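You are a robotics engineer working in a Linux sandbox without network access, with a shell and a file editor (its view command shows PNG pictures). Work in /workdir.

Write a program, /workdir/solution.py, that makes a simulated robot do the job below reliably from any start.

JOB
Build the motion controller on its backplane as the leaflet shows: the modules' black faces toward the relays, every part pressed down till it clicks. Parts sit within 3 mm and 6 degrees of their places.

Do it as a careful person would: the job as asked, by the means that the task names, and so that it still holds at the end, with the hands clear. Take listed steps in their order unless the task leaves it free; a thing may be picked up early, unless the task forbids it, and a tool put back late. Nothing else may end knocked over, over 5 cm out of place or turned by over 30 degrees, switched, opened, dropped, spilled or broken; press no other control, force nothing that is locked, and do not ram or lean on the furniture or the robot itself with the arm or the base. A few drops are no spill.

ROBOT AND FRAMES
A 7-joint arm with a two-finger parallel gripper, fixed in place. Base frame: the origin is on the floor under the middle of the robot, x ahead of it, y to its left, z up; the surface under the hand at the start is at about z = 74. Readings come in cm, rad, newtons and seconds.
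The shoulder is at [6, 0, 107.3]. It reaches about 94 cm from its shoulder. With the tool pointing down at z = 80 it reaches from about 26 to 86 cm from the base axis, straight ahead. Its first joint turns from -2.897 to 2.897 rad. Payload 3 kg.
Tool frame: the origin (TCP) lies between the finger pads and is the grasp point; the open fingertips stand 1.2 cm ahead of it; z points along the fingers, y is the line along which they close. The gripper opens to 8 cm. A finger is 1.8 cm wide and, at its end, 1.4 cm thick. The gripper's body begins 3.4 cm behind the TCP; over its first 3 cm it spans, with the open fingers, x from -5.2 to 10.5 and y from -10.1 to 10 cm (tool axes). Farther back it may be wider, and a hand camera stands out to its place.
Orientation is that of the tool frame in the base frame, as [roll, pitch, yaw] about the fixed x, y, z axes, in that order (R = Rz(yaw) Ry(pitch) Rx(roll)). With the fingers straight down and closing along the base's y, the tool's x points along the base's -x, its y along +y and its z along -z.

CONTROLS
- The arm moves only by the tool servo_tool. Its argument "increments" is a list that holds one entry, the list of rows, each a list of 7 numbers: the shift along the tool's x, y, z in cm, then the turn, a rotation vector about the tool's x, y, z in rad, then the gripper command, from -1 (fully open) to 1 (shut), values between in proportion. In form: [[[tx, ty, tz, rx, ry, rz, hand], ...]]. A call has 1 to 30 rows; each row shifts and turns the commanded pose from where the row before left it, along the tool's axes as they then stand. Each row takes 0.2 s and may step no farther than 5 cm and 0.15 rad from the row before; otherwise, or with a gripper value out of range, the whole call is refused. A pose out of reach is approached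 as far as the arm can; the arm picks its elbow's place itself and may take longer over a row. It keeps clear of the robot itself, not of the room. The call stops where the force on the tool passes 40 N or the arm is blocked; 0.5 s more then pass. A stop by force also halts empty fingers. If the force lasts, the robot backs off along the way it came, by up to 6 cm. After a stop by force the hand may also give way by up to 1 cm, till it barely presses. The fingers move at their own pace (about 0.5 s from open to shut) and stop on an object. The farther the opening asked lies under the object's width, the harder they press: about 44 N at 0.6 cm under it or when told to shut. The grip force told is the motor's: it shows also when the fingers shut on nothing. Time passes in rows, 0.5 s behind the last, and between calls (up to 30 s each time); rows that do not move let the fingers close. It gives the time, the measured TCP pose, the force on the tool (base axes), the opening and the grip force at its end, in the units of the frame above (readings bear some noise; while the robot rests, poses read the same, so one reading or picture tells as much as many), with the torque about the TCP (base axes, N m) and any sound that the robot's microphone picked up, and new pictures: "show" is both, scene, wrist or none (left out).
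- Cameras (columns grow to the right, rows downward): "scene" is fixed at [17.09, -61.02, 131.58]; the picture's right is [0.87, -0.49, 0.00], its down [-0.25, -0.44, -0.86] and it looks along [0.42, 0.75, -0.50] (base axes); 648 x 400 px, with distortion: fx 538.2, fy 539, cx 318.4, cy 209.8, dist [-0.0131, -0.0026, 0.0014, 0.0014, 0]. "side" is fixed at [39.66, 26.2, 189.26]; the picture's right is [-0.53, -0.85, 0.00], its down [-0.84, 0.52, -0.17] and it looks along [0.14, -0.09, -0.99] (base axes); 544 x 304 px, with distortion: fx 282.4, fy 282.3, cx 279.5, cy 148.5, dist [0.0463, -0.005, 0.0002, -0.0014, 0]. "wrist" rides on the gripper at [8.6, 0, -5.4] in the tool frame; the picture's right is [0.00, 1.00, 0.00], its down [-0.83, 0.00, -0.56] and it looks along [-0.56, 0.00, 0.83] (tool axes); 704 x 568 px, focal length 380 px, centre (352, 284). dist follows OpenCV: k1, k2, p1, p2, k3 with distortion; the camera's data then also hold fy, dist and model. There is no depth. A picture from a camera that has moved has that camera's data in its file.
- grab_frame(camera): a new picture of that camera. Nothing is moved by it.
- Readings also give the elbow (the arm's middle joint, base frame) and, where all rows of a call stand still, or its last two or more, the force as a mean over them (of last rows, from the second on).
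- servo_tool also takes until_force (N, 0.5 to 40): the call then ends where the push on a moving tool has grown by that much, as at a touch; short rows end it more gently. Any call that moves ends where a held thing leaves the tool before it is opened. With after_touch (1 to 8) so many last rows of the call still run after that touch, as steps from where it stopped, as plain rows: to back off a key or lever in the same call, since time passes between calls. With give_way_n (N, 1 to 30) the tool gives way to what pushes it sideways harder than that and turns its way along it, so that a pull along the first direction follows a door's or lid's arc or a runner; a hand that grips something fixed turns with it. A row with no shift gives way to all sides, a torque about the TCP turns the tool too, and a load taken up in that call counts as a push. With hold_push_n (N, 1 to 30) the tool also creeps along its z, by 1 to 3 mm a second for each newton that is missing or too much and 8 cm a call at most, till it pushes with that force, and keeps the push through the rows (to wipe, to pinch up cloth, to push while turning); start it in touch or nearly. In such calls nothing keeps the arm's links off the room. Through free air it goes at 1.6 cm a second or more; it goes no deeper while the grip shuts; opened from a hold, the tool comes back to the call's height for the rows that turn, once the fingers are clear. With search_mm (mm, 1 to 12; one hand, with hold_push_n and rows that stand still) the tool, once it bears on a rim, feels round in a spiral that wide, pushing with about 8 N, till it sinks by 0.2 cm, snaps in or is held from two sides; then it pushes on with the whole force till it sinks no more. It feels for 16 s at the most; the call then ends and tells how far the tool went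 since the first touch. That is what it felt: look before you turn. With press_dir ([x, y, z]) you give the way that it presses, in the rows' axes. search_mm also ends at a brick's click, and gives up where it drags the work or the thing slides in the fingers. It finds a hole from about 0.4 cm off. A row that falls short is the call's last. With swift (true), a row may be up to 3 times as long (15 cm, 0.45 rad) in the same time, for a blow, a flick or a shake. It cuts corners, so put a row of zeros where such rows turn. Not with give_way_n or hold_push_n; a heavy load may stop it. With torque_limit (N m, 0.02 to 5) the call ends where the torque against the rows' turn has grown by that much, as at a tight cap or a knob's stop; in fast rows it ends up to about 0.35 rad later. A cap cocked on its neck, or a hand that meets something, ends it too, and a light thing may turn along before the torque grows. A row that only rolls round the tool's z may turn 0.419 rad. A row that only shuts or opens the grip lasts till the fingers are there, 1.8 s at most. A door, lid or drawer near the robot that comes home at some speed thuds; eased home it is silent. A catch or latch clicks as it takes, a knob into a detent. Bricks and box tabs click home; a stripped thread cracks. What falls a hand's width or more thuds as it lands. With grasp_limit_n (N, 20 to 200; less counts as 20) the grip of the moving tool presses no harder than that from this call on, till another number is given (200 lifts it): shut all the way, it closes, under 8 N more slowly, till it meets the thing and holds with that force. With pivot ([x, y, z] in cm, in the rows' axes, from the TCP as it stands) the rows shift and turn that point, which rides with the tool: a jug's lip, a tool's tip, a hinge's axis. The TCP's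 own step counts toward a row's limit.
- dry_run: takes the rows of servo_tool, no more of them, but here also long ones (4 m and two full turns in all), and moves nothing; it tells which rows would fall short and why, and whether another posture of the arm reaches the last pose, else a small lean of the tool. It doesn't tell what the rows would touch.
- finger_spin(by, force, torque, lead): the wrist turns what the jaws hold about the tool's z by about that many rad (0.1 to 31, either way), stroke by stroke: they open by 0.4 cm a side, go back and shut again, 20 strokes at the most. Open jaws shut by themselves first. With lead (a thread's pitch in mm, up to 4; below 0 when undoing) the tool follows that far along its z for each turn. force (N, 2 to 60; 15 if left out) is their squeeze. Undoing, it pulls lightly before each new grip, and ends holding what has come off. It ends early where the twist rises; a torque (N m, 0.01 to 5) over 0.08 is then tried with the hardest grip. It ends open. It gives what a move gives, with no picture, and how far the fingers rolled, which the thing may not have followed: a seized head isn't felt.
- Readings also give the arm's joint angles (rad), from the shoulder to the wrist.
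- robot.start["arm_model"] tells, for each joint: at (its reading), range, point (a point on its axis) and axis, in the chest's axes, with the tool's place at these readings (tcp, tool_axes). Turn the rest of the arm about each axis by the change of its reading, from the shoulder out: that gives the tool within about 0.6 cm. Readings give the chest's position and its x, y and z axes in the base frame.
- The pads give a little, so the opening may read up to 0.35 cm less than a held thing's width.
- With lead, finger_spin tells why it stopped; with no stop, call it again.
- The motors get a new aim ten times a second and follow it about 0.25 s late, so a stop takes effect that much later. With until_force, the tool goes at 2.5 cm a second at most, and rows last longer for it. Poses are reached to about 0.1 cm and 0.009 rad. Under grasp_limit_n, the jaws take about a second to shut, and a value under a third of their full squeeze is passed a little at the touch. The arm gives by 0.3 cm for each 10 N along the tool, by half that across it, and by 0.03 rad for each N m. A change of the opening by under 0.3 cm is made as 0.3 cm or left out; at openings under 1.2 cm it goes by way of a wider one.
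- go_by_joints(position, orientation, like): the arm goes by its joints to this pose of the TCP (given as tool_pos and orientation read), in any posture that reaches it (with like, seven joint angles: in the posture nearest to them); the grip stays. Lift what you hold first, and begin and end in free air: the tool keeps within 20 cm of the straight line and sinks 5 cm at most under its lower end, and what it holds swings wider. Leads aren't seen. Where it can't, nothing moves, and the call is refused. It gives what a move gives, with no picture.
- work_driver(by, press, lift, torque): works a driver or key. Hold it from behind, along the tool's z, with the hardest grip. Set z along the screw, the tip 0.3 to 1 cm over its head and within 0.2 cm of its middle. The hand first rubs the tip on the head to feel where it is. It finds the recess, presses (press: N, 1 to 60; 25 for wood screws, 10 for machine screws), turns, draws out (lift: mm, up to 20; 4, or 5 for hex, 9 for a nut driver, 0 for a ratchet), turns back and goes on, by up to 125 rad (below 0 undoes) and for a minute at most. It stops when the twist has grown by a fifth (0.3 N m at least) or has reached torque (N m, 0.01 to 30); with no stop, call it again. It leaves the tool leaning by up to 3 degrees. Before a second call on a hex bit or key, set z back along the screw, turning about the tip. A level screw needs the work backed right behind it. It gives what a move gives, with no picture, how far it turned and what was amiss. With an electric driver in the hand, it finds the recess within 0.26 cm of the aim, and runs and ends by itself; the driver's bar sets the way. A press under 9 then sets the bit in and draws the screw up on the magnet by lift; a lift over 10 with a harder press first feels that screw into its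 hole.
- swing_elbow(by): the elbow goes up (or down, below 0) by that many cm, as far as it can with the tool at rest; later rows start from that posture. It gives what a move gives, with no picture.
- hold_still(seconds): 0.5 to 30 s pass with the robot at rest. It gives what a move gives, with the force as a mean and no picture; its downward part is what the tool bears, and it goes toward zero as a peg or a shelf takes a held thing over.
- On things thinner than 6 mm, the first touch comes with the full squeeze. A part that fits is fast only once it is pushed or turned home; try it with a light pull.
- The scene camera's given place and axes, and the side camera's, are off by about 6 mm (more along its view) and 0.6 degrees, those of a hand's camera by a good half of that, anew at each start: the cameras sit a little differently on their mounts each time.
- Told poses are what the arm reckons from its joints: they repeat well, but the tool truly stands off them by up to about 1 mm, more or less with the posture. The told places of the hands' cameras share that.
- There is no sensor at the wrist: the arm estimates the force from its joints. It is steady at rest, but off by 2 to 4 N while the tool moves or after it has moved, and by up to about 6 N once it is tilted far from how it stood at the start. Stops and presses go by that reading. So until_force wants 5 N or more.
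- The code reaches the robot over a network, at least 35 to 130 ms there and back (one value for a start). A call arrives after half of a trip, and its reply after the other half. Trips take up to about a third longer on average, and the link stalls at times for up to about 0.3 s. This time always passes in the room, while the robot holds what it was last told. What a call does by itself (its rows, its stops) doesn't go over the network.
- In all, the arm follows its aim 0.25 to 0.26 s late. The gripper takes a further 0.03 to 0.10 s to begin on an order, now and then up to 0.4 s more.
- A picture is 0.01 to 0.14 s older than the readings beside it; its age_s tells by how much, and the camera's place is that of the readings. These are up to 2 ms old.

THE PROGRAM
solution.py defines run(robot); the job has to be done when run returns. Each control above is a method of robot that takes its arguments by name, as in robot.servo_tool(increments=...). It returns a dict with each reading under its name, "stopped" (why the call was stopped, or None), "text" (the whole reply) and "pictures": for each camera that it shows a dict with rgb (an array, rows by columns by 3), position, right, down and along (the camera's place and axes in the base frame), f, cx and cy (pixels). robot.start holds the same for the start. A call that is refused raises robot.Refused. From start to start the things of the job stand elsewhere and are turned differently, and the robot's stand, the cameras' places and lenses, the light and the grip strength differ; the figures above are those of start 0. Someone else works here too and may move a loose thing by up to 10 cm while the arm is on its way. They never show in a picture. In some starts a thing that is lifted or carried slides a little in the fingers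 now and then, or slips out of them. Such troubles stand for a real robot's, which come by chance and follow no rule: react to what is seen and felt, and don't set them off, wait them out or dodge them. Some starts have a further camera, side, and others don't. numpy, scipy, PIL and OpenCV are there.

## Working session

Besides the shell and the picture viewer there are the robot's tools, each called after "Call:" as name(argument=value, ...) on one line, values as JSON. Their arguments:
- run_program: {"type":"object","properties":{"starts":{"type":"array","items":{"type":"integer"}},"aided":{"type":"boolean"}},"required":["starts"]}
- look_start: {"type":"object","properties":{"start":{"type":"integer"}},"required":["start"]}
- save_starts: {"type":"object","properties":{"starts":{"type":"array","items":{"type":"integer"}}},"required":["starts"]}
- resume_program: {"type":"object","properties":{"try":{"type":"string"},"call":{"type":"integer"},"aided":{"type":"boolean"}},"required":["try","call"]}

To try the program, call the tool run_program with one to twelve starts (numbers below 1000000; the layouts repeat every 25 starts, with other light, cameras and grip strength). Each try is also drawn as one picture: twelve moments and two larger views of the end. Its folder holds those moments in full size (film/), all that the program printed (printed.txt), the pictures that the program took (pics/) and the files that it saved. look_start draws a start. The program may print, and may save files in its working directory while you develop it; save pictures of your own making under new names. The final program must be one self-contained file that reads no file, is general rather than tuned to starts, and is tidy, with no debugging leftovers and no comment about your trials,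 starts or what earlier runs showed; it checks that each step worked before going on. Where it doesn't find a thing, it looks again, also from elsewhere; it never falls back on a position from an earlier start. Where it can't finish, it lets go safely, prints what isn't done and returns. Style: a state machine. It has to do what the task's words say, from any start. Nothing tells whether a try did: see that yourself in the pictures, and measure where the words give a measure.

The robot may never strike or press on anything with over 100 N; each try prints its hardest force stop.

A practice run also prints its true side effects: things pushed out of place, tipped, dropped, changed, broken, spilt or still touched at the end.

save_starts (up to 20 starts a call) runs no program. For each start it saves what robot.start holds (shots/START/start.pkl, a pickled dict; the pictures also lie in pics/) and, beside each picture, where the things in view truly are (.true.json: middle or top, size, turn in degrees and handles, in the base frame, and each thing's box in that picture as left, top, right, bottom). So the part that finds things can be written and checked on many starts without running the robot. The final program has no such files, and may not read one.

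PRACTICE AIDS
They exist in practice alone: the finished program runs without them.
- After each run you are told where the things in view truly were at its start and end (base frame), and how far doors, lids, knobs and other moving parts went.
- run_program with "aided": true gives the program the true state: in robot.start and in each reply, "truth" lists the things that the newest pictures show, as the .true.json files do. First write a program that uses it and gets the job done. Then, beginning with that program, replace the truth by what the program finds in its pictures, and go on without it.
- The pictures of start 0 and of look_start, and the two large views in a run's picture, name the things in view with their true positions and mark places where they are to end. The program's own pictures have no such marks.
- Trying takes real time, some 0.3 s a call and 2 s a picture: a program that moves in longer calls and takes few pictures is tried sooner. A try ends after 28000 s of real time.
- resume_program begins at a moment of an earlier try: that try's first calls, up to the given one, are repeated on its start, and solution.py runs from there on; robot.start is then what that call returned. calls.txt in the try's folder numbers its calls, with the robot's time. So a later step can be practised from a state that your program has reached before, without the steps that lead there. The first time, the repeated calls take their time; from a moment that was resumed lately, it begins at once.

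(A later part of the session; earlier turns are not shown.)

```bash
cd /workdir && ls && wc -l src/*.py && cat build.py
```

```text
__pycache__
an.sh
ba.pkl
ba.py
build.py
cases
col.py
core.py
cv.py
drops.py
ed.py
exp1.py
exp2.py
exp3.py
exp4.py
he.py
keep
lg.sh
lib0.py
meas.py
mkcases.py
pics
plates.pkl
py
rl.py
runs
shots
sm.sh
solution.py
src
st.sh
start0
t_cases.py
t_far.py
t_find.py
t_held.py
t_holds.py
t_lab.py
t_lbl.py
t_lean.py
t_lean2.py
t_marks.py
t_marks2.py
t_mem.py
t_mem2.py
t_mem3.py
t_mem4.py
t_memuse.py
t_plate.py
t_route.py
t_seat.py
t_stray.py
t_syn2.py
t_synth.py
t_tilt.py
view
vw.py
   284 src/a_model.py
   283 src/b_arm.py
   679 src/c_vision.py
   613 src/d_plan.py
   112 src/dev.py
   440 src/e_machine.py
     1 src/flip.py
     1 src/inj.py
     1 src/quit.py
     1 src/stop.py
    19 src/tilt.py
  2434 total
import sys,glob
src=''.join(open(f).read() for f in sorted(glob.glob('/workdir/src/[a-e]_*.py')))
open('/workdir/core.py','w').write(src)
if len(sys.argv)>1 and sys.argv[1]=='core': sys.exit()
for name in sys.argv[1:]: src+='\n\n'+open(f'/workdir/src/{name}.py').read()
open('/workdir/solution.py','w').write(src)
```

```bash
cd /workdir && cat src/e_machine.py && cat src/tilt.py
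```

```text
# ---------------------------------------------------------------------------- the state machine

TABLE_HEIGHT = 74.0
PARTS_PER_PICTURE = 3
# Views of the backplane from all sides: the point looked at, the heading on the plate, the tilt, the distance.
STATIONS = [((0, 0, 3), 90, 0, 28), ((-3, 1, 4), 15, -5, 27), ((0, 2, 4), -90, 22, 26), ((3, 1, 4), 165, -5, 27)]
TABLE_PLACES = [(0, 14), (-22, 16), (-45, 18), (-42, -8), (-20, -20), (-18, 0), (18, 0), (20, -20), (42, -8),
                (45, 18), (22, 16)]


class State(enum.Enum):
    FIND_PLATE = enum.auto()
    SURVEY = enum.auto()
    INSPECT = enum.auto()
    CHOOSE = enum.auto()
    EXAMINE = enum.auto()
    APPROACH = enum.auto()
    GRASP = enum.auto()
    SET_DOWN = enum.auto()
    ALIGN = enum.auto()
    PRESS = enum.auto()
    VERIFY = enum.auto()
    RECOVER = enum.auto()
    SEARCH_NEAR = enum.auto()
    SEARCH_PLATE = enum.auto()
    SEARCH_TABLE = enum.auto()
    GIVE_UP = enum.auto()
    DONE = enum.auto()


class Builder:
    """Each state is the method of its name; it does one step and returns the next state."""

    MOST_MOVES, MOST_SEARCHES, MOST_REDONE = 40, 3, 3

    def __init__(self, robot):
        self.robot, self.arm = robot, Arm(robot)
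        self.bench, self.kinematics = Bench(TABLE_HEIGHT), Kinematics(robot.start)
        self.planner = Planner(self.arm, self.kinematics, self.bench)
        self.mount = inverse(self.arm.pose) @ told_camera(robot.start["pictures"]["wrist"])
        self.tint = None
        self.views, self.references = [], []
        self.move = None
        self.moves = self.searches = self.redone = 0
        self.trouble = ""

    def run(self):
        state = State.FIND_PLATE
        while state is not State.DONE:
            state = self.step(state)

    def step(self, state):
        """Runs one state.  A refused call or any other fault ends the job in an orderly way."""
        try:
            return getattr(self, state.name.lower())()
        except Exception as fault:
            return State.DONE if state is State.GIVE_UP else self.fail(f"{state.name} broke off with {fault!r}")

    def fail(self, trouble):
        self.trouble = trouble
        return State.GIVE_UP

    # ------------------------------------------------------------------ moving

    def holding(self):
        return abs(self.arm.width - self.move.width) < 0.35

    def carry(self, goal):
        """Takes the held part round everything to the goal, or to as little above it as is clear."""
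        if abs(self.arm.joints[4]) > 2.2:
            self.unwind()
        way = self.planner.route(goal, 0.0, self.move.part.shape.hull.at(inverse(self.move.hold.tool)))
        return way is not None and self.arm.follow(way, 3.2) and self.holding()

    def travel(self, goal, opening=FULLY_OPEN):
        """Takes the empty hand round everything to the goal, feeling its way down for the last part."""
        arm = self.arm
        if abs(arm.joints[2]) > 1.5 or abs(arm.joints[4]) > 2.2:
            self.unwind()
        way = self.planner.route(goal, opening, Boxes())
        if way is None or (apart(arm.pose, way[0])[0] > 0.3 and not arm.follow(way[:1], 3.2)):
            return False
        arm.want_opening(opening)
        arrived = arm.follow(way, 3.2)
        if self.kinematics.elbow_drift(arm.joints, arm.pose) > 8:
            arm.change_posture(self.robot.swing_elbow, by=40)
        return arrived and (apart(arm.pose, goal)[0] < 0.5 or arm.creep(goal, 9))

    def unwind(self):
        """Turns a flipped wrist or shoulder back, higher than the leaflet stands."""
        start, height = self.robot.start, self.bench.floor + 35
        self.rise(max(height - self.arm.pose[2, 3], 0.0))
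        self.arm.change_posture(self.robot.go_by_joints, position=[*start["tool_pos"][:2], float(height)],
                                orientation=start["orientation"], like=start["joint angles"])

    def rise(self, by):
        return self.arm.follow([raised(self.arm.pose, by)], 1.5)

    def let_go(self, where, play):
        part, self.bench.held = self.bench.held, None
        part.put_at(where)
        part.missed = []
        self.arm.open_to(min(self.move.width + play, FULLY_OPEN))

    # ------------------------------------------------------------------ looking

    def view_of(self, picture):
        tool = self.arm.pose
        return View(picture, tool @ self.mount, self.tint, tool, finger_boxes(self.arm.width).grown(0.25).at(tool))

    def picture(self):
        return self.view_of(self.robot.grab_frame(camera="wrist")["pictures"]["wrist"])

    def bearing(self, point):
        way = point - self.kinematics.shoulder
        return math.atan2(way[1], way[0])

    def look_at(self, target, turn, tilt, distance):
        """A list of one view of the target, from about the wished side; empty if none can be had."""
        for tool in self.planner.viewpoints(target, self.mount, self.bearing(target) + turn, tilt, distance)[:3]:
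            if self.travel(tool):
                return [self.picture()]
        return []

    def look_round_plate(self):
        """Views of the backplane from all sides."""
        views, plate = [], self.bench.plate
        for point, heading, tilt, distance in STATIONS:
            target = moved(plate, point)
            turn = math.atan2(plate[1, 0], plate[0, 0]) + heading * DEG - self.bearing(target)
            views += self.look_at(target, turn, tilt * DEG, distance)
        return views

    def noted(self, views):
        """The views, once the parts on the table have been brought up to date with them."""
        for view in views:
            self.bench.observe(view)
        return views

    def clues(self, views, part):
        scenery = self.bench.scenery(part)
        return [Clues(view, scenery, self.references) for view in views]

    def locate(self, part, place, clues):
        """Looks at a place from three sides; if the part is there, in whatever pose, it is noted as stray."""
        side = 0.7 * (self.searches + len(part.missed))
        views = [view for turn in (-1.6, 0.4, 2.4)
                 for view in self.look_at(place, side + turn, 0.0, 14 + max(part.shape.size))]
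        frame, merit, share = search_pose(clues + self.clues(views, part), part.shape, place, self.bench.solids(part))
        found = merit > 0.6 - 0.15 * self.searches and share > 0.65 - 0.07 * self.searches
        if found:
            part.put_at(frame, stray=True)
        return found

    def find_strays(self, least):
        """Looks closer wherever the views of this search show something that may be a missing part."""
        for part in self.bench.missing:
            clues = self.clues(self.views, part)
            for votes, place in likely_places(clues, part.shape, self.bench.grid(0.6), 0.6)[:2 + self.searches]:
                if votes > least and self.locate(part, place, clues):
                    break

    # ------------------------------------------------------------------ states: getting to know the bench

    def find_plate(self):
        """Finds the backplane in the first pictures, else by looking round, and the leaflet behind it."""
        bench, shoulder = self.bench, self.kinematics.shoulder
        views = [self.view_of(picture) if name == "wrist" else View(picture, told_camera(picture))
                 for name, picture in self.robot.start["pictures"].items()]
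        for bearing in np.array([0, 45, -45, 90, -90, 135, -135]) * DEG:
            guess = plate_guesses(views, bench.floor, shoulder + 15 * X, 80, 1.0)[0][1]
            for view in self.look_at(moved(guess, 4 * Y), 0.0, 0.0, 45):
                views.append(view)
                _, guess = max((plate_guesses([view], floor, guess[:3, 3], 9, 0.4)[0]
                                for floor in bench.floor + np.arange(-4, 5, 2)), key=lambda g: g[0])
                plate, share = fit_plate(view, guess)
                if share > 0.75:
                    bench.plate, self.views, self.tint = plate, [view], view.tint
                    bench.leaflet = find_leaflet(views, plate)[0]
                    return State.SURVEY
            views += self.look_at(np.array([*(shoulder + 55 * spin(Z * bearing) @ X)[:2], bench.floor]), 0.0, 0.0, 50)
        return self.fail("the backplane was not found")

    def survey(self):
        """Looks the table over, and calibrates the hand camera on the backplane."""
        bench = self.bench
        shots = [(x, y, 0, 0, 37) for x, y in ((-32, 12), (-30, -14), (0, -17), (30, -14), (32, 12))]
        shots += [(6, 0, -90, 0, 21), (0, 0, -170, 45, 21), (0, 0, 0, -10, 21), (-6, 0, 90, 0, 21), (0, 4, 0, 50, 22)]
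        for x, y, turn, tilt, distance in shots:
            self.views += self.look_at(moved(bench.plate, [x, y, 0]), turn * DEG, tilt * DEG, distance)
        for offset in 0.6 * np.array([0 * X, X, -X, Y, -Y]):
            plate, mount, share = calibrate(self.views, shifted(self.views[0].tool[:3, :3] @ offset) @ bench.plate,
                                            shifted(offset) @ self.mount)
            if share > 0.85:
                break
        else:
            return self.fail("the backplane could not be measured")
        bench.plate, self.mount = plate, mount
        for view in self.views:
            view.frame = view.tool @ self.mount
        bench.leaflet = find_leaflet(self.views, bench.plate)[0]
        while self.views:
            bench.observe(self.views.pop(0))
        return State.INSPECT

    def inspect(self):
        """Before and after each picture of the leaflet: looks the backplane over, and keeps the views."""
        bench, views = self.bench, self.noted(self.look_round_plate())
        if bench.built == len(bench.steps):
            amiss = [part.shape.name for part in bench.parts
                     if bench.doubts(part, views) or bench.wrong_pose(part, views) is not None]
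            print("Not seen in its seat: " + ", ".join(amiss) if amiss else "All parts are in their seats.")
            return State.DONE
        self.references = [] if bench.missing else [Clues(view, bench.scenery()) for view in views]
        return State.CHOOSE

    # ------------------------------------------------------------------ states: moving a part

    def choose(self):
        """Plans the next grip."""
        bench = self.bench
        if bench.missing:
            return State.SEARCH_NEAR
        shape = bench.steps[bench.built][0]
        self.moves, self.searches = self.moves + 1, 0
        if self.moves > self.MOST_MOVES:
            return self.fail(f"the {shape.name} did not go in" if self.move else f"the {shape.name} is out of reach")
        self.move = self.planner.next_move()
        if self.move is None:
            self.moves += 3
            for part in [p for p in bench.loose if p.shape is shape or p.stray]:
                if not self.locate(part, part.middle, []):
                    part.lose()
            return State.CHOOSE
        return State.APPROACH if self.move.part.sure else State.EXAMINE

    def examine(self):
        """Finds out just how a part rests; one that keeps being missed is left as a stray."""
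        part = self.move.part
        if self.locate(part, part.middle, []) and len(part.missed) < 3:
            part.settle(self.bench.floor)
        part.sure = True
        return State.CHOOSE

    def approach(self):
        """Brings the open hand over the part, and makes sure that the plan still fits."""
        move, part = self.move, self.move.part
        if not self.travel(backed_off(move.grip_pose, HOVER), move.opening):
            part.missed.append(move.grip_pose)
            return State.RECOVER
        if part.stray:
            return State.GRASP
        before, planned = part.pose, move.grip_pose
        if part not in self.bench.observe(self.picture()):
            if part.pose is not None:
                part.lose()
            part.missed.append(planned)
            return State.CHOOSE
        distance, angle = apart(before, part.pose)
        as_planned = part.sure and distance < 1.5 and angle < 0.3
        if as_planned and self.planner.ranked(part, [move.hold], self.bench.obstacles(part)):
            return State.GRASP
        return State.CHOOSE

    def grasp(self):
        """Goes down, shuts the fingers and checks their width; a stray part may be caught by its corners."""
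        arm, move = self.arm, self.move
        goal = move.grip_pose
        arm.follow([backed_off(goal, HOVER)], 0.7)
        if arm.creep(goal, 9) or apart(arm.pose, goal)[0] < 0.3:
            arm.settle_at(goal)
            arm.shut()
            if move.part.stray and move.hold.skew.any() and move.width < arm.width < move.opening - 0.7:
                move.width = arm.width
            if self.holding():
                self.bench.held, arm.clicks = move.part, 0
                if move.hold.seat is None:
                    return State.SET_DOWN
                return State.PRESS if in_place(move.part.pose, move.target) else State.ALIGN
            arm.open_to(move.opening)
        move.part.missed.append(goal)
        return State.RECOVER

    def set_down(self):
        """Carries the part to its free spot and lets go once it touches the table."""
        arm, move = self.arm, self.move
        goal = move.target @ move.hold.put
        if not self.carry(goal):
            return State.RECOVER
        spare = lowest(hand_boxes(arm.width), goal) - self.bench.floor - 0.1
        for force in (5, 8):
            if arm.creep(raised(goal, -np.clip(spare, 0.1, 1.0)), force, 0.3) or arm.pose[2, 3] < goal[2, 3] + 0.3:
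                break
        if not self.holding():
            return State.RECOVER
        self.let_go(move.target, 2.4)
        move.part.sure = not move.hold.skew.any()
        return State.CHOOSE

    def align(self):
        """Carries the part to just above its seat."""
        goal = self.move.target @ self.move.hold.tool
        if not self.carry(goal):
            return State.RECOVER
        above = raised(goal, self.move.part.shape.plug + 0.6)
        if self.arm.creep(above, 7):
            self.arm.settle_at(above)
        return State.PRESS if self.holding() else State.RECOVER

    def press(self):
        """Pushes the part straight down till it clicks, and feels for the seat only if it catches on the rim.

        Only a part that was found in its seat may do without a click, if it stands a light pull.
        """
        arm = self.arm
        arm.creep(raised(self.move.target @ self.move.hold.tool, -0.1), 7, 0.2)
        if self.way_left() < self.move.part.shape.plug + 0.4:
            arm.creep(raised(arm.pose, -self.way_left() - 1.0), 28, 0.15)
        for feel in ({}, {"search_mm": 3}, {}, {"search_mm": 5}, {}):
            if not arm.clicks and self.holding() and (feel or self.way_left() < 0.35):
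                arm.press_down(30, **feel)
        self.ease_off()
        was_home = self.move.part.stray and self.holding() and self.way_left() < 0.35
        if not arm.clicks and not (was_home and self.withstands_pull()):
            return State.RECOVER
        self.let_go(self.move.target, RELEASE_PLAY)
        return State.VERIFY

    def way_left(self):
        """How far the held part still has to sink."""
        return self.arm.pose[2, 3] - (self.move.target @ self.move.hold.tool)[2, 3]

    def ease_off(self):
        """Takes the push off the arm, which gives like a spring."""
        if self.arm.push > 8:
            self.rise(ARM_GIVE * (self.arm.push - 4))

    def withstands_pull(self):
        """Pulls lightly; a part that stays is pressed down again."""
        arm, start, rest = self.arm, self.arm.pose[2, 3], min(self.arm.push, 0.0)
        for _ in range(12):
            self.rise(0.1)
            if arm.pose[2, 3] > start + 0.4 or not self.holding():
                return False
            if arm.push < rest - 6:
                break
        arm.press_down(25)
        self.ease_off()
        return True

    def verify(self):
        """Looks whether the part sits well.  In doubt it is pressed again; if it sits wrongly, it is taken out."""
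        bench, part = self.bench, self.move.part
        self.rise(HOVER)
        view = self.picture()
        seen = part.pose if not self.redone and bench.doubts(part, [view]) else None
        if self.redone < self.MOST_REDONE and bench.wrong_pose(part, [view]) is not None:
            wrong = bench.wrong_pose(part, [view] + self.look_round_plate())
            seen = seen if wrong is None else wrong
        if seen is not None:
            part.put_at(seen, stray=True)
            self.redone += 1
            return State.CHOOSE
        part.seated, self.redone, self.moves = True, 0, 0
        bench.built += 1
        bench.observe(view)
        picture_done = bench.built % PARTS_PER_PICTURE == 0 or bench.built == len(bench.steps)
        return State.INSPECT if picture_done else State.CHOOSE

    def recover(self):
        """After a stop, a miss or a slip: gets clear, and finds out where the part is now."""
        bench, move, part = self.bench, self.move, self.move.part
        if bench.held and not self.holding():
            self.let_go(self.arm.pose @ inverse(move.hold.tool), 2.4)
            part.lose()
        self.arm.follow([backed_off(self.arm.pose, 3.0)], 1.5)
        if bench.held:
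            part.pose = self.arm.pose @ inverse(move.hold.tool)
            self.moves += 1
            move.target = self.planner.spot(move, self.planner.step_of(part))
            if move.target is None or self.moves > self.MOST_MOVES:
                return self.fail(f"found no place for the {part.shape.name}")
            return State.SET_DOWN
        if part.stray:
            part.lose()
        elif part.pose is not None:
            part.range, part.sure = math.inf, False
            self.noted(self.look_at(part.middle, 0.8 * self.moves, 10 * DEG, 22))
        return State.CHOOSE

    # ------------------------------------------------------------------ states: finding a part again

    def search_near(self):
        """Looks for the missing parts where they were last."""
        self.views = []
        for turn, part in itertools.product((0, 1.4), self.bench.missing):
            if part.pose is None and part.last_place is not None:
                place = np.array([*part.last_place[:2], self.bench.floor + 1])
                self.views += self.noted(self.look_at(place, turn + 0.7 * self.searches, 12 * DEG, 32))
        return State.SEARCH_PLATE if self.bench.missing else State.CHOOSE

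    def search_plate(self):
        """Looks for them on the backplane and against other things."""
        self.views += self.noted(self.look_round_plate())
        self.find_strays(1.0)
        return State.SEARCH_TABLE if self.bench.missing else State.CHOOSE

    def search_table(self):
        """Looks for them all over the table."""
        bench = self.bench
        for x, y in TABLE_PLACES:
            if bench.missing:
                self.views += self.noted(self.look_at(moved(bench.plate, [x, y, 0]), 0.5 - 1.7 * self.searches,
                                                      12 * DEG, 34 - 4 * self.searches))
        self.find_strays(0.0)
        self.searches += 1
        if bench.missing and self.searches == self.MOST_SEARCHES:
            return self.fail("not found: " + ", ".join(p.shape.name for p in bench.missing))
        return State.CHOOSE

    def give_up(self):
        """Puts down what is held, draws the hand back and tells what is left."""
        bench, arm = self.bench, self.arm
        print(f"Not done, since {self.trouble}. Still to be put in:",
              ", ".join(shape.name for shape, _ in bench.steps[bench.built:]))
        if bench.held:
            places = bench.spots()
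            places = places[bench.obstacles().distances(places).min(0) > 8]
            for place in sorted(places, key=lambda p: np.linalg.norm(p - arm.pose[:3, 3]))[:1]:
                self.carry(pose(arm.pose[:3, :3], place + 10 * Z))
            arm.creep(raised(arm.pose, bench.floor - arm.pose[2, 3]), 6)
            self.let_go(arm.pose @ inverse(self.move.hold.tool), 2.4)
        self.rise(8.0)
        return State.DONE


def run(robot):
    Builder(robot).run()
# experiment: only relays and fuses, put in askew on purpose
_survey0, _press0 = Builder.survey, Builder.press
def survey(self):
    out = _survey0(self); self.bench.built = 12; return State.CHOOSE if out is State.INSPECT else out
def press(self):
    arm, m = self.arm, self.move; tried = CUR.setdefault('tried', set()); k = self.bench.built
    if k in tried: return _press0(self)
    tried.add(k); rng = np.random.default_rng(int(abs(self.bench.plate[:3, 3].sum()) * 1e4) + k)
    a = rng.uniform(6, 12); axis = [X, Y, -X, -Y][k % 4]; seat = m.target
    m.target = seat @ shifted(Z * .3) @ pose(spin(axis * a * DEG)) @ shifted(-Z * .3)
    arm.follow([raised(m.target @ m.hold.tool, m.part.shape.plug + .6)], .5)
    out = _press0(self); m.target = seat
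    if out is State.VERIFY: m.part.put_at(seat)
    self.robot.grab_frame(camera='wrist'); c = moved(seat, m.part.shape.middle)
    t = [t for t in CUR['truth'] or [] if np.linalg.norm(t['centre'] - c) < 1.5]
    P('RES', m.part.shape.name[:5], axis, 'asked %.1f' % a, out.name, 'clicks', arm.clicks, t and (t[0]['tilt'], (t[0]['centre'] - c).round(2).tolist()))
    return out
Builder.survey, Builder.press = survey, press
Builder.inspect = lambda self: State.DONE if self.bench.built == 17 else State.CHOOSE
```

```bash
cd /workdir && python3 build.py dev tilt && python3 -c "import ast;ast.parse(open('solution.py').read())" && echo ok
```

```text
ok
```

Call:
run_program(starts=[160,163,169,170,165,166], aided=true)

```text
start 160: the program ran to its end; ended at 867 s after 401 calls; force stops 0; side effects: none; picture: runs/033_start160/film.png
truly, at the start (base frame, cm): supply module middle [65.4, -12.2, 75.9], turned -76.0 degrees; processor module middle [59.3, 3.1, 76.2], turned 90.0 degrees; input module middle [68.9, -3.1, 75.2], turned -4.0 degrees; output module middle [36.7, -66.0, 75.2], turned 86.0 degrees; safety module middle [40.0, -32.4, 75.2], turned 60.0 degrees; axis module middle [62.6, -64.8, 75.5], turned -108.0 degrees; terminal block middle [42.9, -8.5, 74.7], turned -24.0 degrees; memory block middle [70.6, -26.7, 74.7], turned 98.0 degrees; terminal block middle [50.9, -9.9, 74.7], turned -166.0 degrees; terminal block middle [69.7, -31.5, 74.7], turned -102.0 degrees; terminal block middle [51.2, -60.1, 74.7], turned -116.0 degrees; terminal block middle [68.6, -46.8, 74.7], turned -166.0 degrees; plug-in relay middle [33.9, -10.2, 75.1], turned 19.0 degrees; plug-in relay middle [52.1, 9.7, 75.1], turned -49.0 degrees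; plug-in relay middle [40.0, -19.9, 75.1], turned -159.0 degrees; fuse carrier middle [54.6, -71.2, 74.7], turned 156.0 degrees
truly, at the end (base frame, cm): supply module middle [65.4, -12.2, 75.9], turned -76.0 degrees; processor module middle [59.3, 3.1, 76.2], turned 90.0 degrees; input module middle [68.9, -3.1, 75.2], turned -4.0 degrees; output module middle [36.7, -66.0, 75.2], turned 86.0 degrees; safety module middle [40.0, -32.4, 75.2], turned 60.0 degrees; axis module middle [62.6, -64.8, 75.5], turned -108.0 degrees; terminal block middle [42.9, -8.5, 74.7], turned -24.0 degrees; memory block middle [70.6, -26.7, 74.7], turned 98.0 degrees; terminal block middle [50.9, -9.9, 74.7], turned -166.0 degrees; terminal block middle [69.7, -31.5, 74.7], turned -102.0 degrees; terminal block middle [51.2, -60.1, 74.7], turned -116.0 degrees; terminal block middle [68.6, -46.8, 74.7], turned -166.0 degrees; plug-in relay middle [50.7, -32.2, 77.0], turned -90.0 degrees; plug-in relay middle [50.7, -23.0, 77.0], turned -90.0 degrees; plug-in relay middle [50.7, -27.6, 77.0], turned -90.0 degrees; fuse carrier middle [50.7, -42.8, 76.3], turned -90.0 degrees

start 163: the program ran to its end; ended at 673 s after 303 calls; force stops 0; side effects: none; picture: runs/033_start163/film.png
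truly, at the start (base frame, cm): supply module middle [58.4, 29.9, 75.9], turned 9.0 degrees; processor module middle [39.3, 29.2, 76.2], turned -90.0 degrees; input module middle [59.4, 43.5, 75.2], turned -147.0 degrees; output module middle [81.3, -20.6, 75.2], turned -6.0 degrees; safety module middle [70.4, 26.1, 75.2], turned -5.0 degrees; axis module middle [61.0, -16.7, 75.5], turned 72.0 degrees; terminal block middle [79.8, 34.1, 74.7], turned -82.0 degrees; memory block middle [70.3, 40.2, 74.7], turned 155.0 degrees; terminal block middle [51.3, 35.0, 74.7], turned -25.0 degrees; terminal block middle [34.3, 12.1, 74.7], turned -89.0 degrees; terminal block middle [50.1, -17.5, 74.7], turned 143.0 degrees; terminal block middle [68.5, -13.4, 74.7], turned 47.0 degrees; plug-in relay middle [69.1, 9.8, 76.1], turned 163.0 degrees; plug-in relay middle [69.3, 17.4, 75.1], turned -91.0 degrees; plug-in relay middle [44.7, 39.9, 75.1], turned 25.0 degrees; fuse carrier middle [41.9, 4.6, 74.7], turned 151.0 degrees
truly, at the end (base frame, cm): supply module middle [58.4, 29.9, 75.9], turned 9.0 degrees; processor module middle [39.3, 29.2, 76.2], turned -90.0 degrees; input module middle [59.4, 43.5, 75.2], turned -147.0 degrees; output module middle [81.3, -20.6, 75.2], turned -6.0 degrees; safety module middle [70.4, 26.1, 75.2], turned -5.0 degrees; axis module middle [61.0, -16.7, 75.5], turned 72.0 degrees; terminal block middle [79.8, 34.1, 74.7], turned -82.0 degrees; memory block middle [70.3, 40.2, 74.7], turned 155.0 degrees; terminal block middle [51.3, 35.0, 74.7], turned -25.0 degrees; terminal block middle [34.3, 12.1, 74.7], turned -89.0 degrees; terminal block middle [50.1, -17.5, 74.7], turned 143.0 degrees; terminal block middle [68.5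, -13.4, 74.7], turned 47.0 degrees; plug-in relay middle [50.7, 17.5, 77.1], turned -91.0 degrees; plug-in relay middle [50.7, 12.8, 77.0], turned -91.0 degrees; plug-in relay middle [50.5, 22.0, 77.1], turned -89.0 degrees; fuse carrier middle [50.7, 6.8, 76.3], turned 90.0 degrees

start 169: the program ran to its end; ended at 755 s after 377 calls; force stops 0; side effects: none; picture: runs/033_start169/film.png
truly, at the start (base frame, cm): supply module middle [44.2, 56.5, 75.9], turned -19.0 degrees; processor module middle [48.7, 24.2, 76.2], turned 39.0 degrees; input module middle [23.8, 65.4, 75.2], turned -8.0 degrees; output module middle [62.3, 8.1, 75.2], turned -178.0 degrees; safety module middle [76.4, 12.7, 75.2], turned -114.0 degrees; axis module middle [82.9, 19.4, 75.5], turned -25.0 degrees; terminal block middle [43.4, 67.3, 74.7], turned -50.0 degrees; memory block middle [61.6, 55.5, 74.7], turned -12.0 degrees; terminal block middle [41.8, 43.1, 74.7], turned 76.0 degrees; terminal block middle [92.3, 11.5, 74.7], turned 88.0 degrees; terminal block middle [73.4, 38.7, 74.7], turned -99.0 degrees; terminal block middle [82.2, 32.4, 74.7], turned 96.0 degrees; plug-in relay middle [55.9, 19.7, 75.1], turned -13.0 degrees; plug-in relay middle [20.3, 43.4, 75.1], turned 42.0 degrees; plug-in relay middle [38.6, 37.0, 75.1], turned 29.0 degrees; fuse carrier middle [74.6, 21.7, 74.7], turned -45.0 degrees
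truly, at the end (base frame, cm): supply module middle [44.2, 56.5, 75.9], turned -19.0 degrees; processor module middle [48.7, 24.2, 76.2], turned 39.0 degrees; input module middle [23.8, 65.4, 75.2], turned -8.0 degrees; output module middle [62.3, 8.1, 75.2], turned -178.0 degrees; safety module middle [76.4, 12.7, 75.2], turned -114.0 degrees; axis module middle [82.9, 19.4, 75.5], turned -25.0 degrees; terminal block middle [43.4, 67.3, 74.7], turned -50.0 degrees; memory block middle [61.6, 55.5, 74.7], turned -12.0 degrees; terminal block middle [41.8, 43.1, 74.7], turned 76.0 degrees; terminal block middle [92.3, 11.5, 74.7], turned 88.0 degrees; terminal block middle [70.6, 2.5, 74.7], turned 90.0 degrees; terminal block middle [82.2, 32.4, 74.7], turned 96.0 degrees; plug-in relay middle [55.1, 30.8, 77.0], turned -44.0 degrees; plug-in relay middle [48.5, 37.2, 77.1], turned -45.0 degrees; plug-in relay middle [51.8, 34.0, 77.0], turned -45.0 degrees; fuse carrier middle [59.3, 26.5, 76.3], turned -45.0 degrees

start 170: the program ran to its end; ended at 730 s after 350 calls; force stops 0; side effects: none; picture: runs/033_start170/film.png
truly, at the start (base frame, cm): supply module middle [74.2, 20.4, 75.9], turned 91.0 degrees; processor module middle [57.4, 49.7, 76.2], turned -143.0 degrees; input module middle [43.7, 41.1, 75.2], turned 126.0 degrees; output module middle [66.6, -22.0, 75.2], turned -45.0 degrees; safety module middle [54.5, -18.0, 75.2], turned -128.0 degrees; axis module middle [63.1, -8.1, 75.5], turned 110.0 degrees; terminal block middle [65.8, 37.0, 74.7], turned -128.0 degrees; memory block middle [54.4, 36.9, 74.7], turned 101.0 degrees; terminal block middle [44.4, 22.4, 74.7], turned 68.0 degrees; terminal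 block middle [75.1, -15.5, 74.7], turned 18.0 degrees; terminal block middle [76.4, 11.6, 74.7], turned -122.0 degrees; terminal block middle [48.0, -0.3, 74.7], turned 20.0 degrees; plug-in relay middle [44.2, 58.6, 75.1], turned 70.0 degrees; plug-in relay middle [38.7, 17.6, 75.1], turned 109.0 degrees; plug-in relay middle [72.7, 39.6, 75.1], turned -13.0 degrees; fuse carrier middle [41.0, -9.7, 74.7], turned -71.0 degrees
truly, at the end (base frame, cm): supply module middle [74.2, 20.4, 75.9], turned 91.0 degrees; processor module middle [57.4, 49.7, 76.2], turned -143.0 degrees; input module middle [43.7, 41.1, 75.2], turned 126.0 degrees; output module middle [66.6, -22.0, 75.2], turned -45.0 degrees; safety module middle [54.5, -18.0, 75.2], turned -128.0 degrees; axis module middle [63.1, -8.1, 75.5], turned 110.0 degrees; terminal block middle [65.8, 37.0, 74.7], turned -128.0 degrees; memory block middle [54.4, 36.9, 74.7], turned 101.0 degrees; terminal block middle [44.4, 22.4, 74.7], turned 68.0 degrees; terminal block middle [75.1, -15.5, 74.7], turned 18.0 degrees; terminal block middle [76.4, 11.6, 74.7], turned -122.0 degrees; terminal block middle [48.0, -0.3, 74.7], turned 20.0 degrees; plug-in relay middle [55.7, 22.2, 77.1], turned -90.0 degrees; plug-in relay middle [55.8, 17.8, 77.0], turned -90.0 degrees; plug-in relay middle [55.7, 27.0, 77.0], turned -91.0 degrees; fuse carrier middle [55.7, 11.9, 76.4], turned -90.0 degrees

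start 165: the program ran to its end; ended at 877 s after 400 calls; force stops 0; side effects: none; picture: runs/033_start165/film.png
truly, at the start (base frame, cm): supply module middle [70.5, -29.2, 75.9], turned 92.0 degrees; processor module middle [68.6, 5.8, 76.2], turned 88.0 degrees; input module middle [38.3, 4.1, 75.2], turned 3.0 degrees; output module middle [33.6, -27.3, 75.2], turned 147.0 degrees; safety module middle [69.0, -50.8, 75.2], turned 151.0 degrees; axis module middle [57.4, -44.4, 75.5], turned -145.0 degrees; terminal block middle [67.7, -21.5, 74.7], turned -92.0 degrees; memory block middle [70.4, -13.2, 74.7], turned 57.0 degrees; terminal block middle [54.2, 17.8, 74.7], turned 98.0 degrees; terminal block middle [35.1, -36.7, 74.7], turned -60.0 degrees; terminal block middle [37.0, -44.2, 74.7], turned 169.0 degrees; terminal block middle [60.1, -52.2, 74.7], turned -148.0 degrees; plug-in relay middle [43.7, -30.8, 75.1], turned -179.0 degrees; plug-in relay middle [47.7, -2.7, 75.1], turned 152.0 degrees; plug-in relay middle [56.1, -0.5, 75.1], turned 1.0 degrees; fuse carrier middle [45.4, -46.3, 74.7], turned -1.0 degrees
truly, at the end (base frame, cm): supply module middle [70.5, -29.2, 75.9], turned 92.0 degrees; processor module middle [68.6, 5.8, 76.2], turned 88.0 degrees; input module middle [38.3, 4.1, 75.2], turned 3.0 degrees; output module middle [33.6, -27.3, 75.2], turned 147.0 degrees; safety module middle [69.0, -50.8, 75.2], turned 151.0 degrees; axis module middle [57.4, -44.4, 75.5], turned -145.0 degrees; terminal block middle [67.7, -21.5, 74.7], turned -92.0 degrees; memory block middle [61.3, 22.9, 74.7], turned 120.0 degrees; terminal block middle [54.2, 17.8, 74.7], turned 98.0 degrees; terminal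 block middle [35.1, -36.7, 74.7], turned -60.0 degrees; terminal block middle [37.0, -44.2, 74.7], turned 169.0 degrees; terminal block middle [60.1, -52.2, 74.7], turned -148.0 degrees; plug-in relay middle [50.7, -22.2, 77.0], turned -90.0 degrees; plug-in relay middle [50.7, -17.6, 76.9], turned -89.0 degrees; plug-in relay middle [50.7, -12.6, 77.2], turned -90.0 degrees; fuse carrier middle [50.6, -32.8, 76.4], turned -90.0 degrees

start 166: the program ran to its end; ended at 984 s after 470 calls; force stops 0; side effects: none; picture: runs/033_start166/film.png
truly, at the start (base frame, cm): supply module middle [73.4, 10.9, 75.9], turned -82.0 degrees; processor module middle [56.4, 7.0, 76.2], turned 38.0 degrees; input module middle [46.6, 19.6, 75.2], turned 102.0 degrees; output module middle [46.9, -19.9, 75.2], turned 66.0 degrees; safety module middle [56.2, -46.0, 75.2], turned -97.0 degrees; axis module middle [76.5, -35.3, 75.5], turned -59.0 degrees; terminal block middle [77.8, 1.1, 74.7], turned 16.0 degrees; memory block middle [41.8, -11.0, 74.7], turned -37.0 degrees; terminal block middle [76.1, -8.9, 74.7], turned 141.0 degrees; terminal block middle [58.8, -1.3, 74.7], turned 20.0 degrees; terminal block middle [65.2, -59.8, 74.7], turned 120.0 degrees; terminal block middle [69.9, -43.5, 74.7], turned -75.0 degrees; plug-in relay middle [53.5, -36.6, 75.1], turned 81.0 degrees; plug-in relay middle [74.4, -16.4, 75.1], turned 168.0 degrees; plug-in relay middle [60.5, 17.0, 75.1], turned 40.0 degrees; fuse carrier middle [74.5, -21.9, 74.7], turned 49.0 degrees
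truly, at the end (base frame, cm): supply module middle [73.4, 10.9, 75.9], turned -82.0 degrees; processor module middle [56.4, 7.0, 76.2], turned 38.0 degrees; input module middle [46.6, 19.6, 75.2], turned 102.0 degrees; output module middle [46.9, -19.9, 75.2], turned 66.0 degrees; safety module middle [58.6, -39.1, 75.2], turned -96.0 degrees; axis module middle [76.5, -35.3, 75.5], turned -59.0 degrees; terminal block middle [77.8, 1.1, 74.7], turned 16.0 degrees; memory block middle [41.8, -11.0, 74.7], turned -37.0 degrees; terminal block middle [64.3, 24.1, 74.7], turned -91.0 degrees; terminal block middle [58.8, -1.3, 74.7], turned 20.0 degrees; terminal block middle [65.2, -59.8, 74.7], turned 120.0 degrees; terminal block middle [69.9, -43.5, 74.7], turned -75.0 degrees; plug-in relay middle [55.8, -17.2, 77.0], turned -90.0 degrees; plug-in relay middle [55.7, -8.0, 77.0], turned -91.0 degrees; plug-in relay middle [55.7, -12.8, 77.1], turned -90.0 degrees; fuse carrier middle [55.7, -27.8, 76.4], turned -89.0 degrees
```

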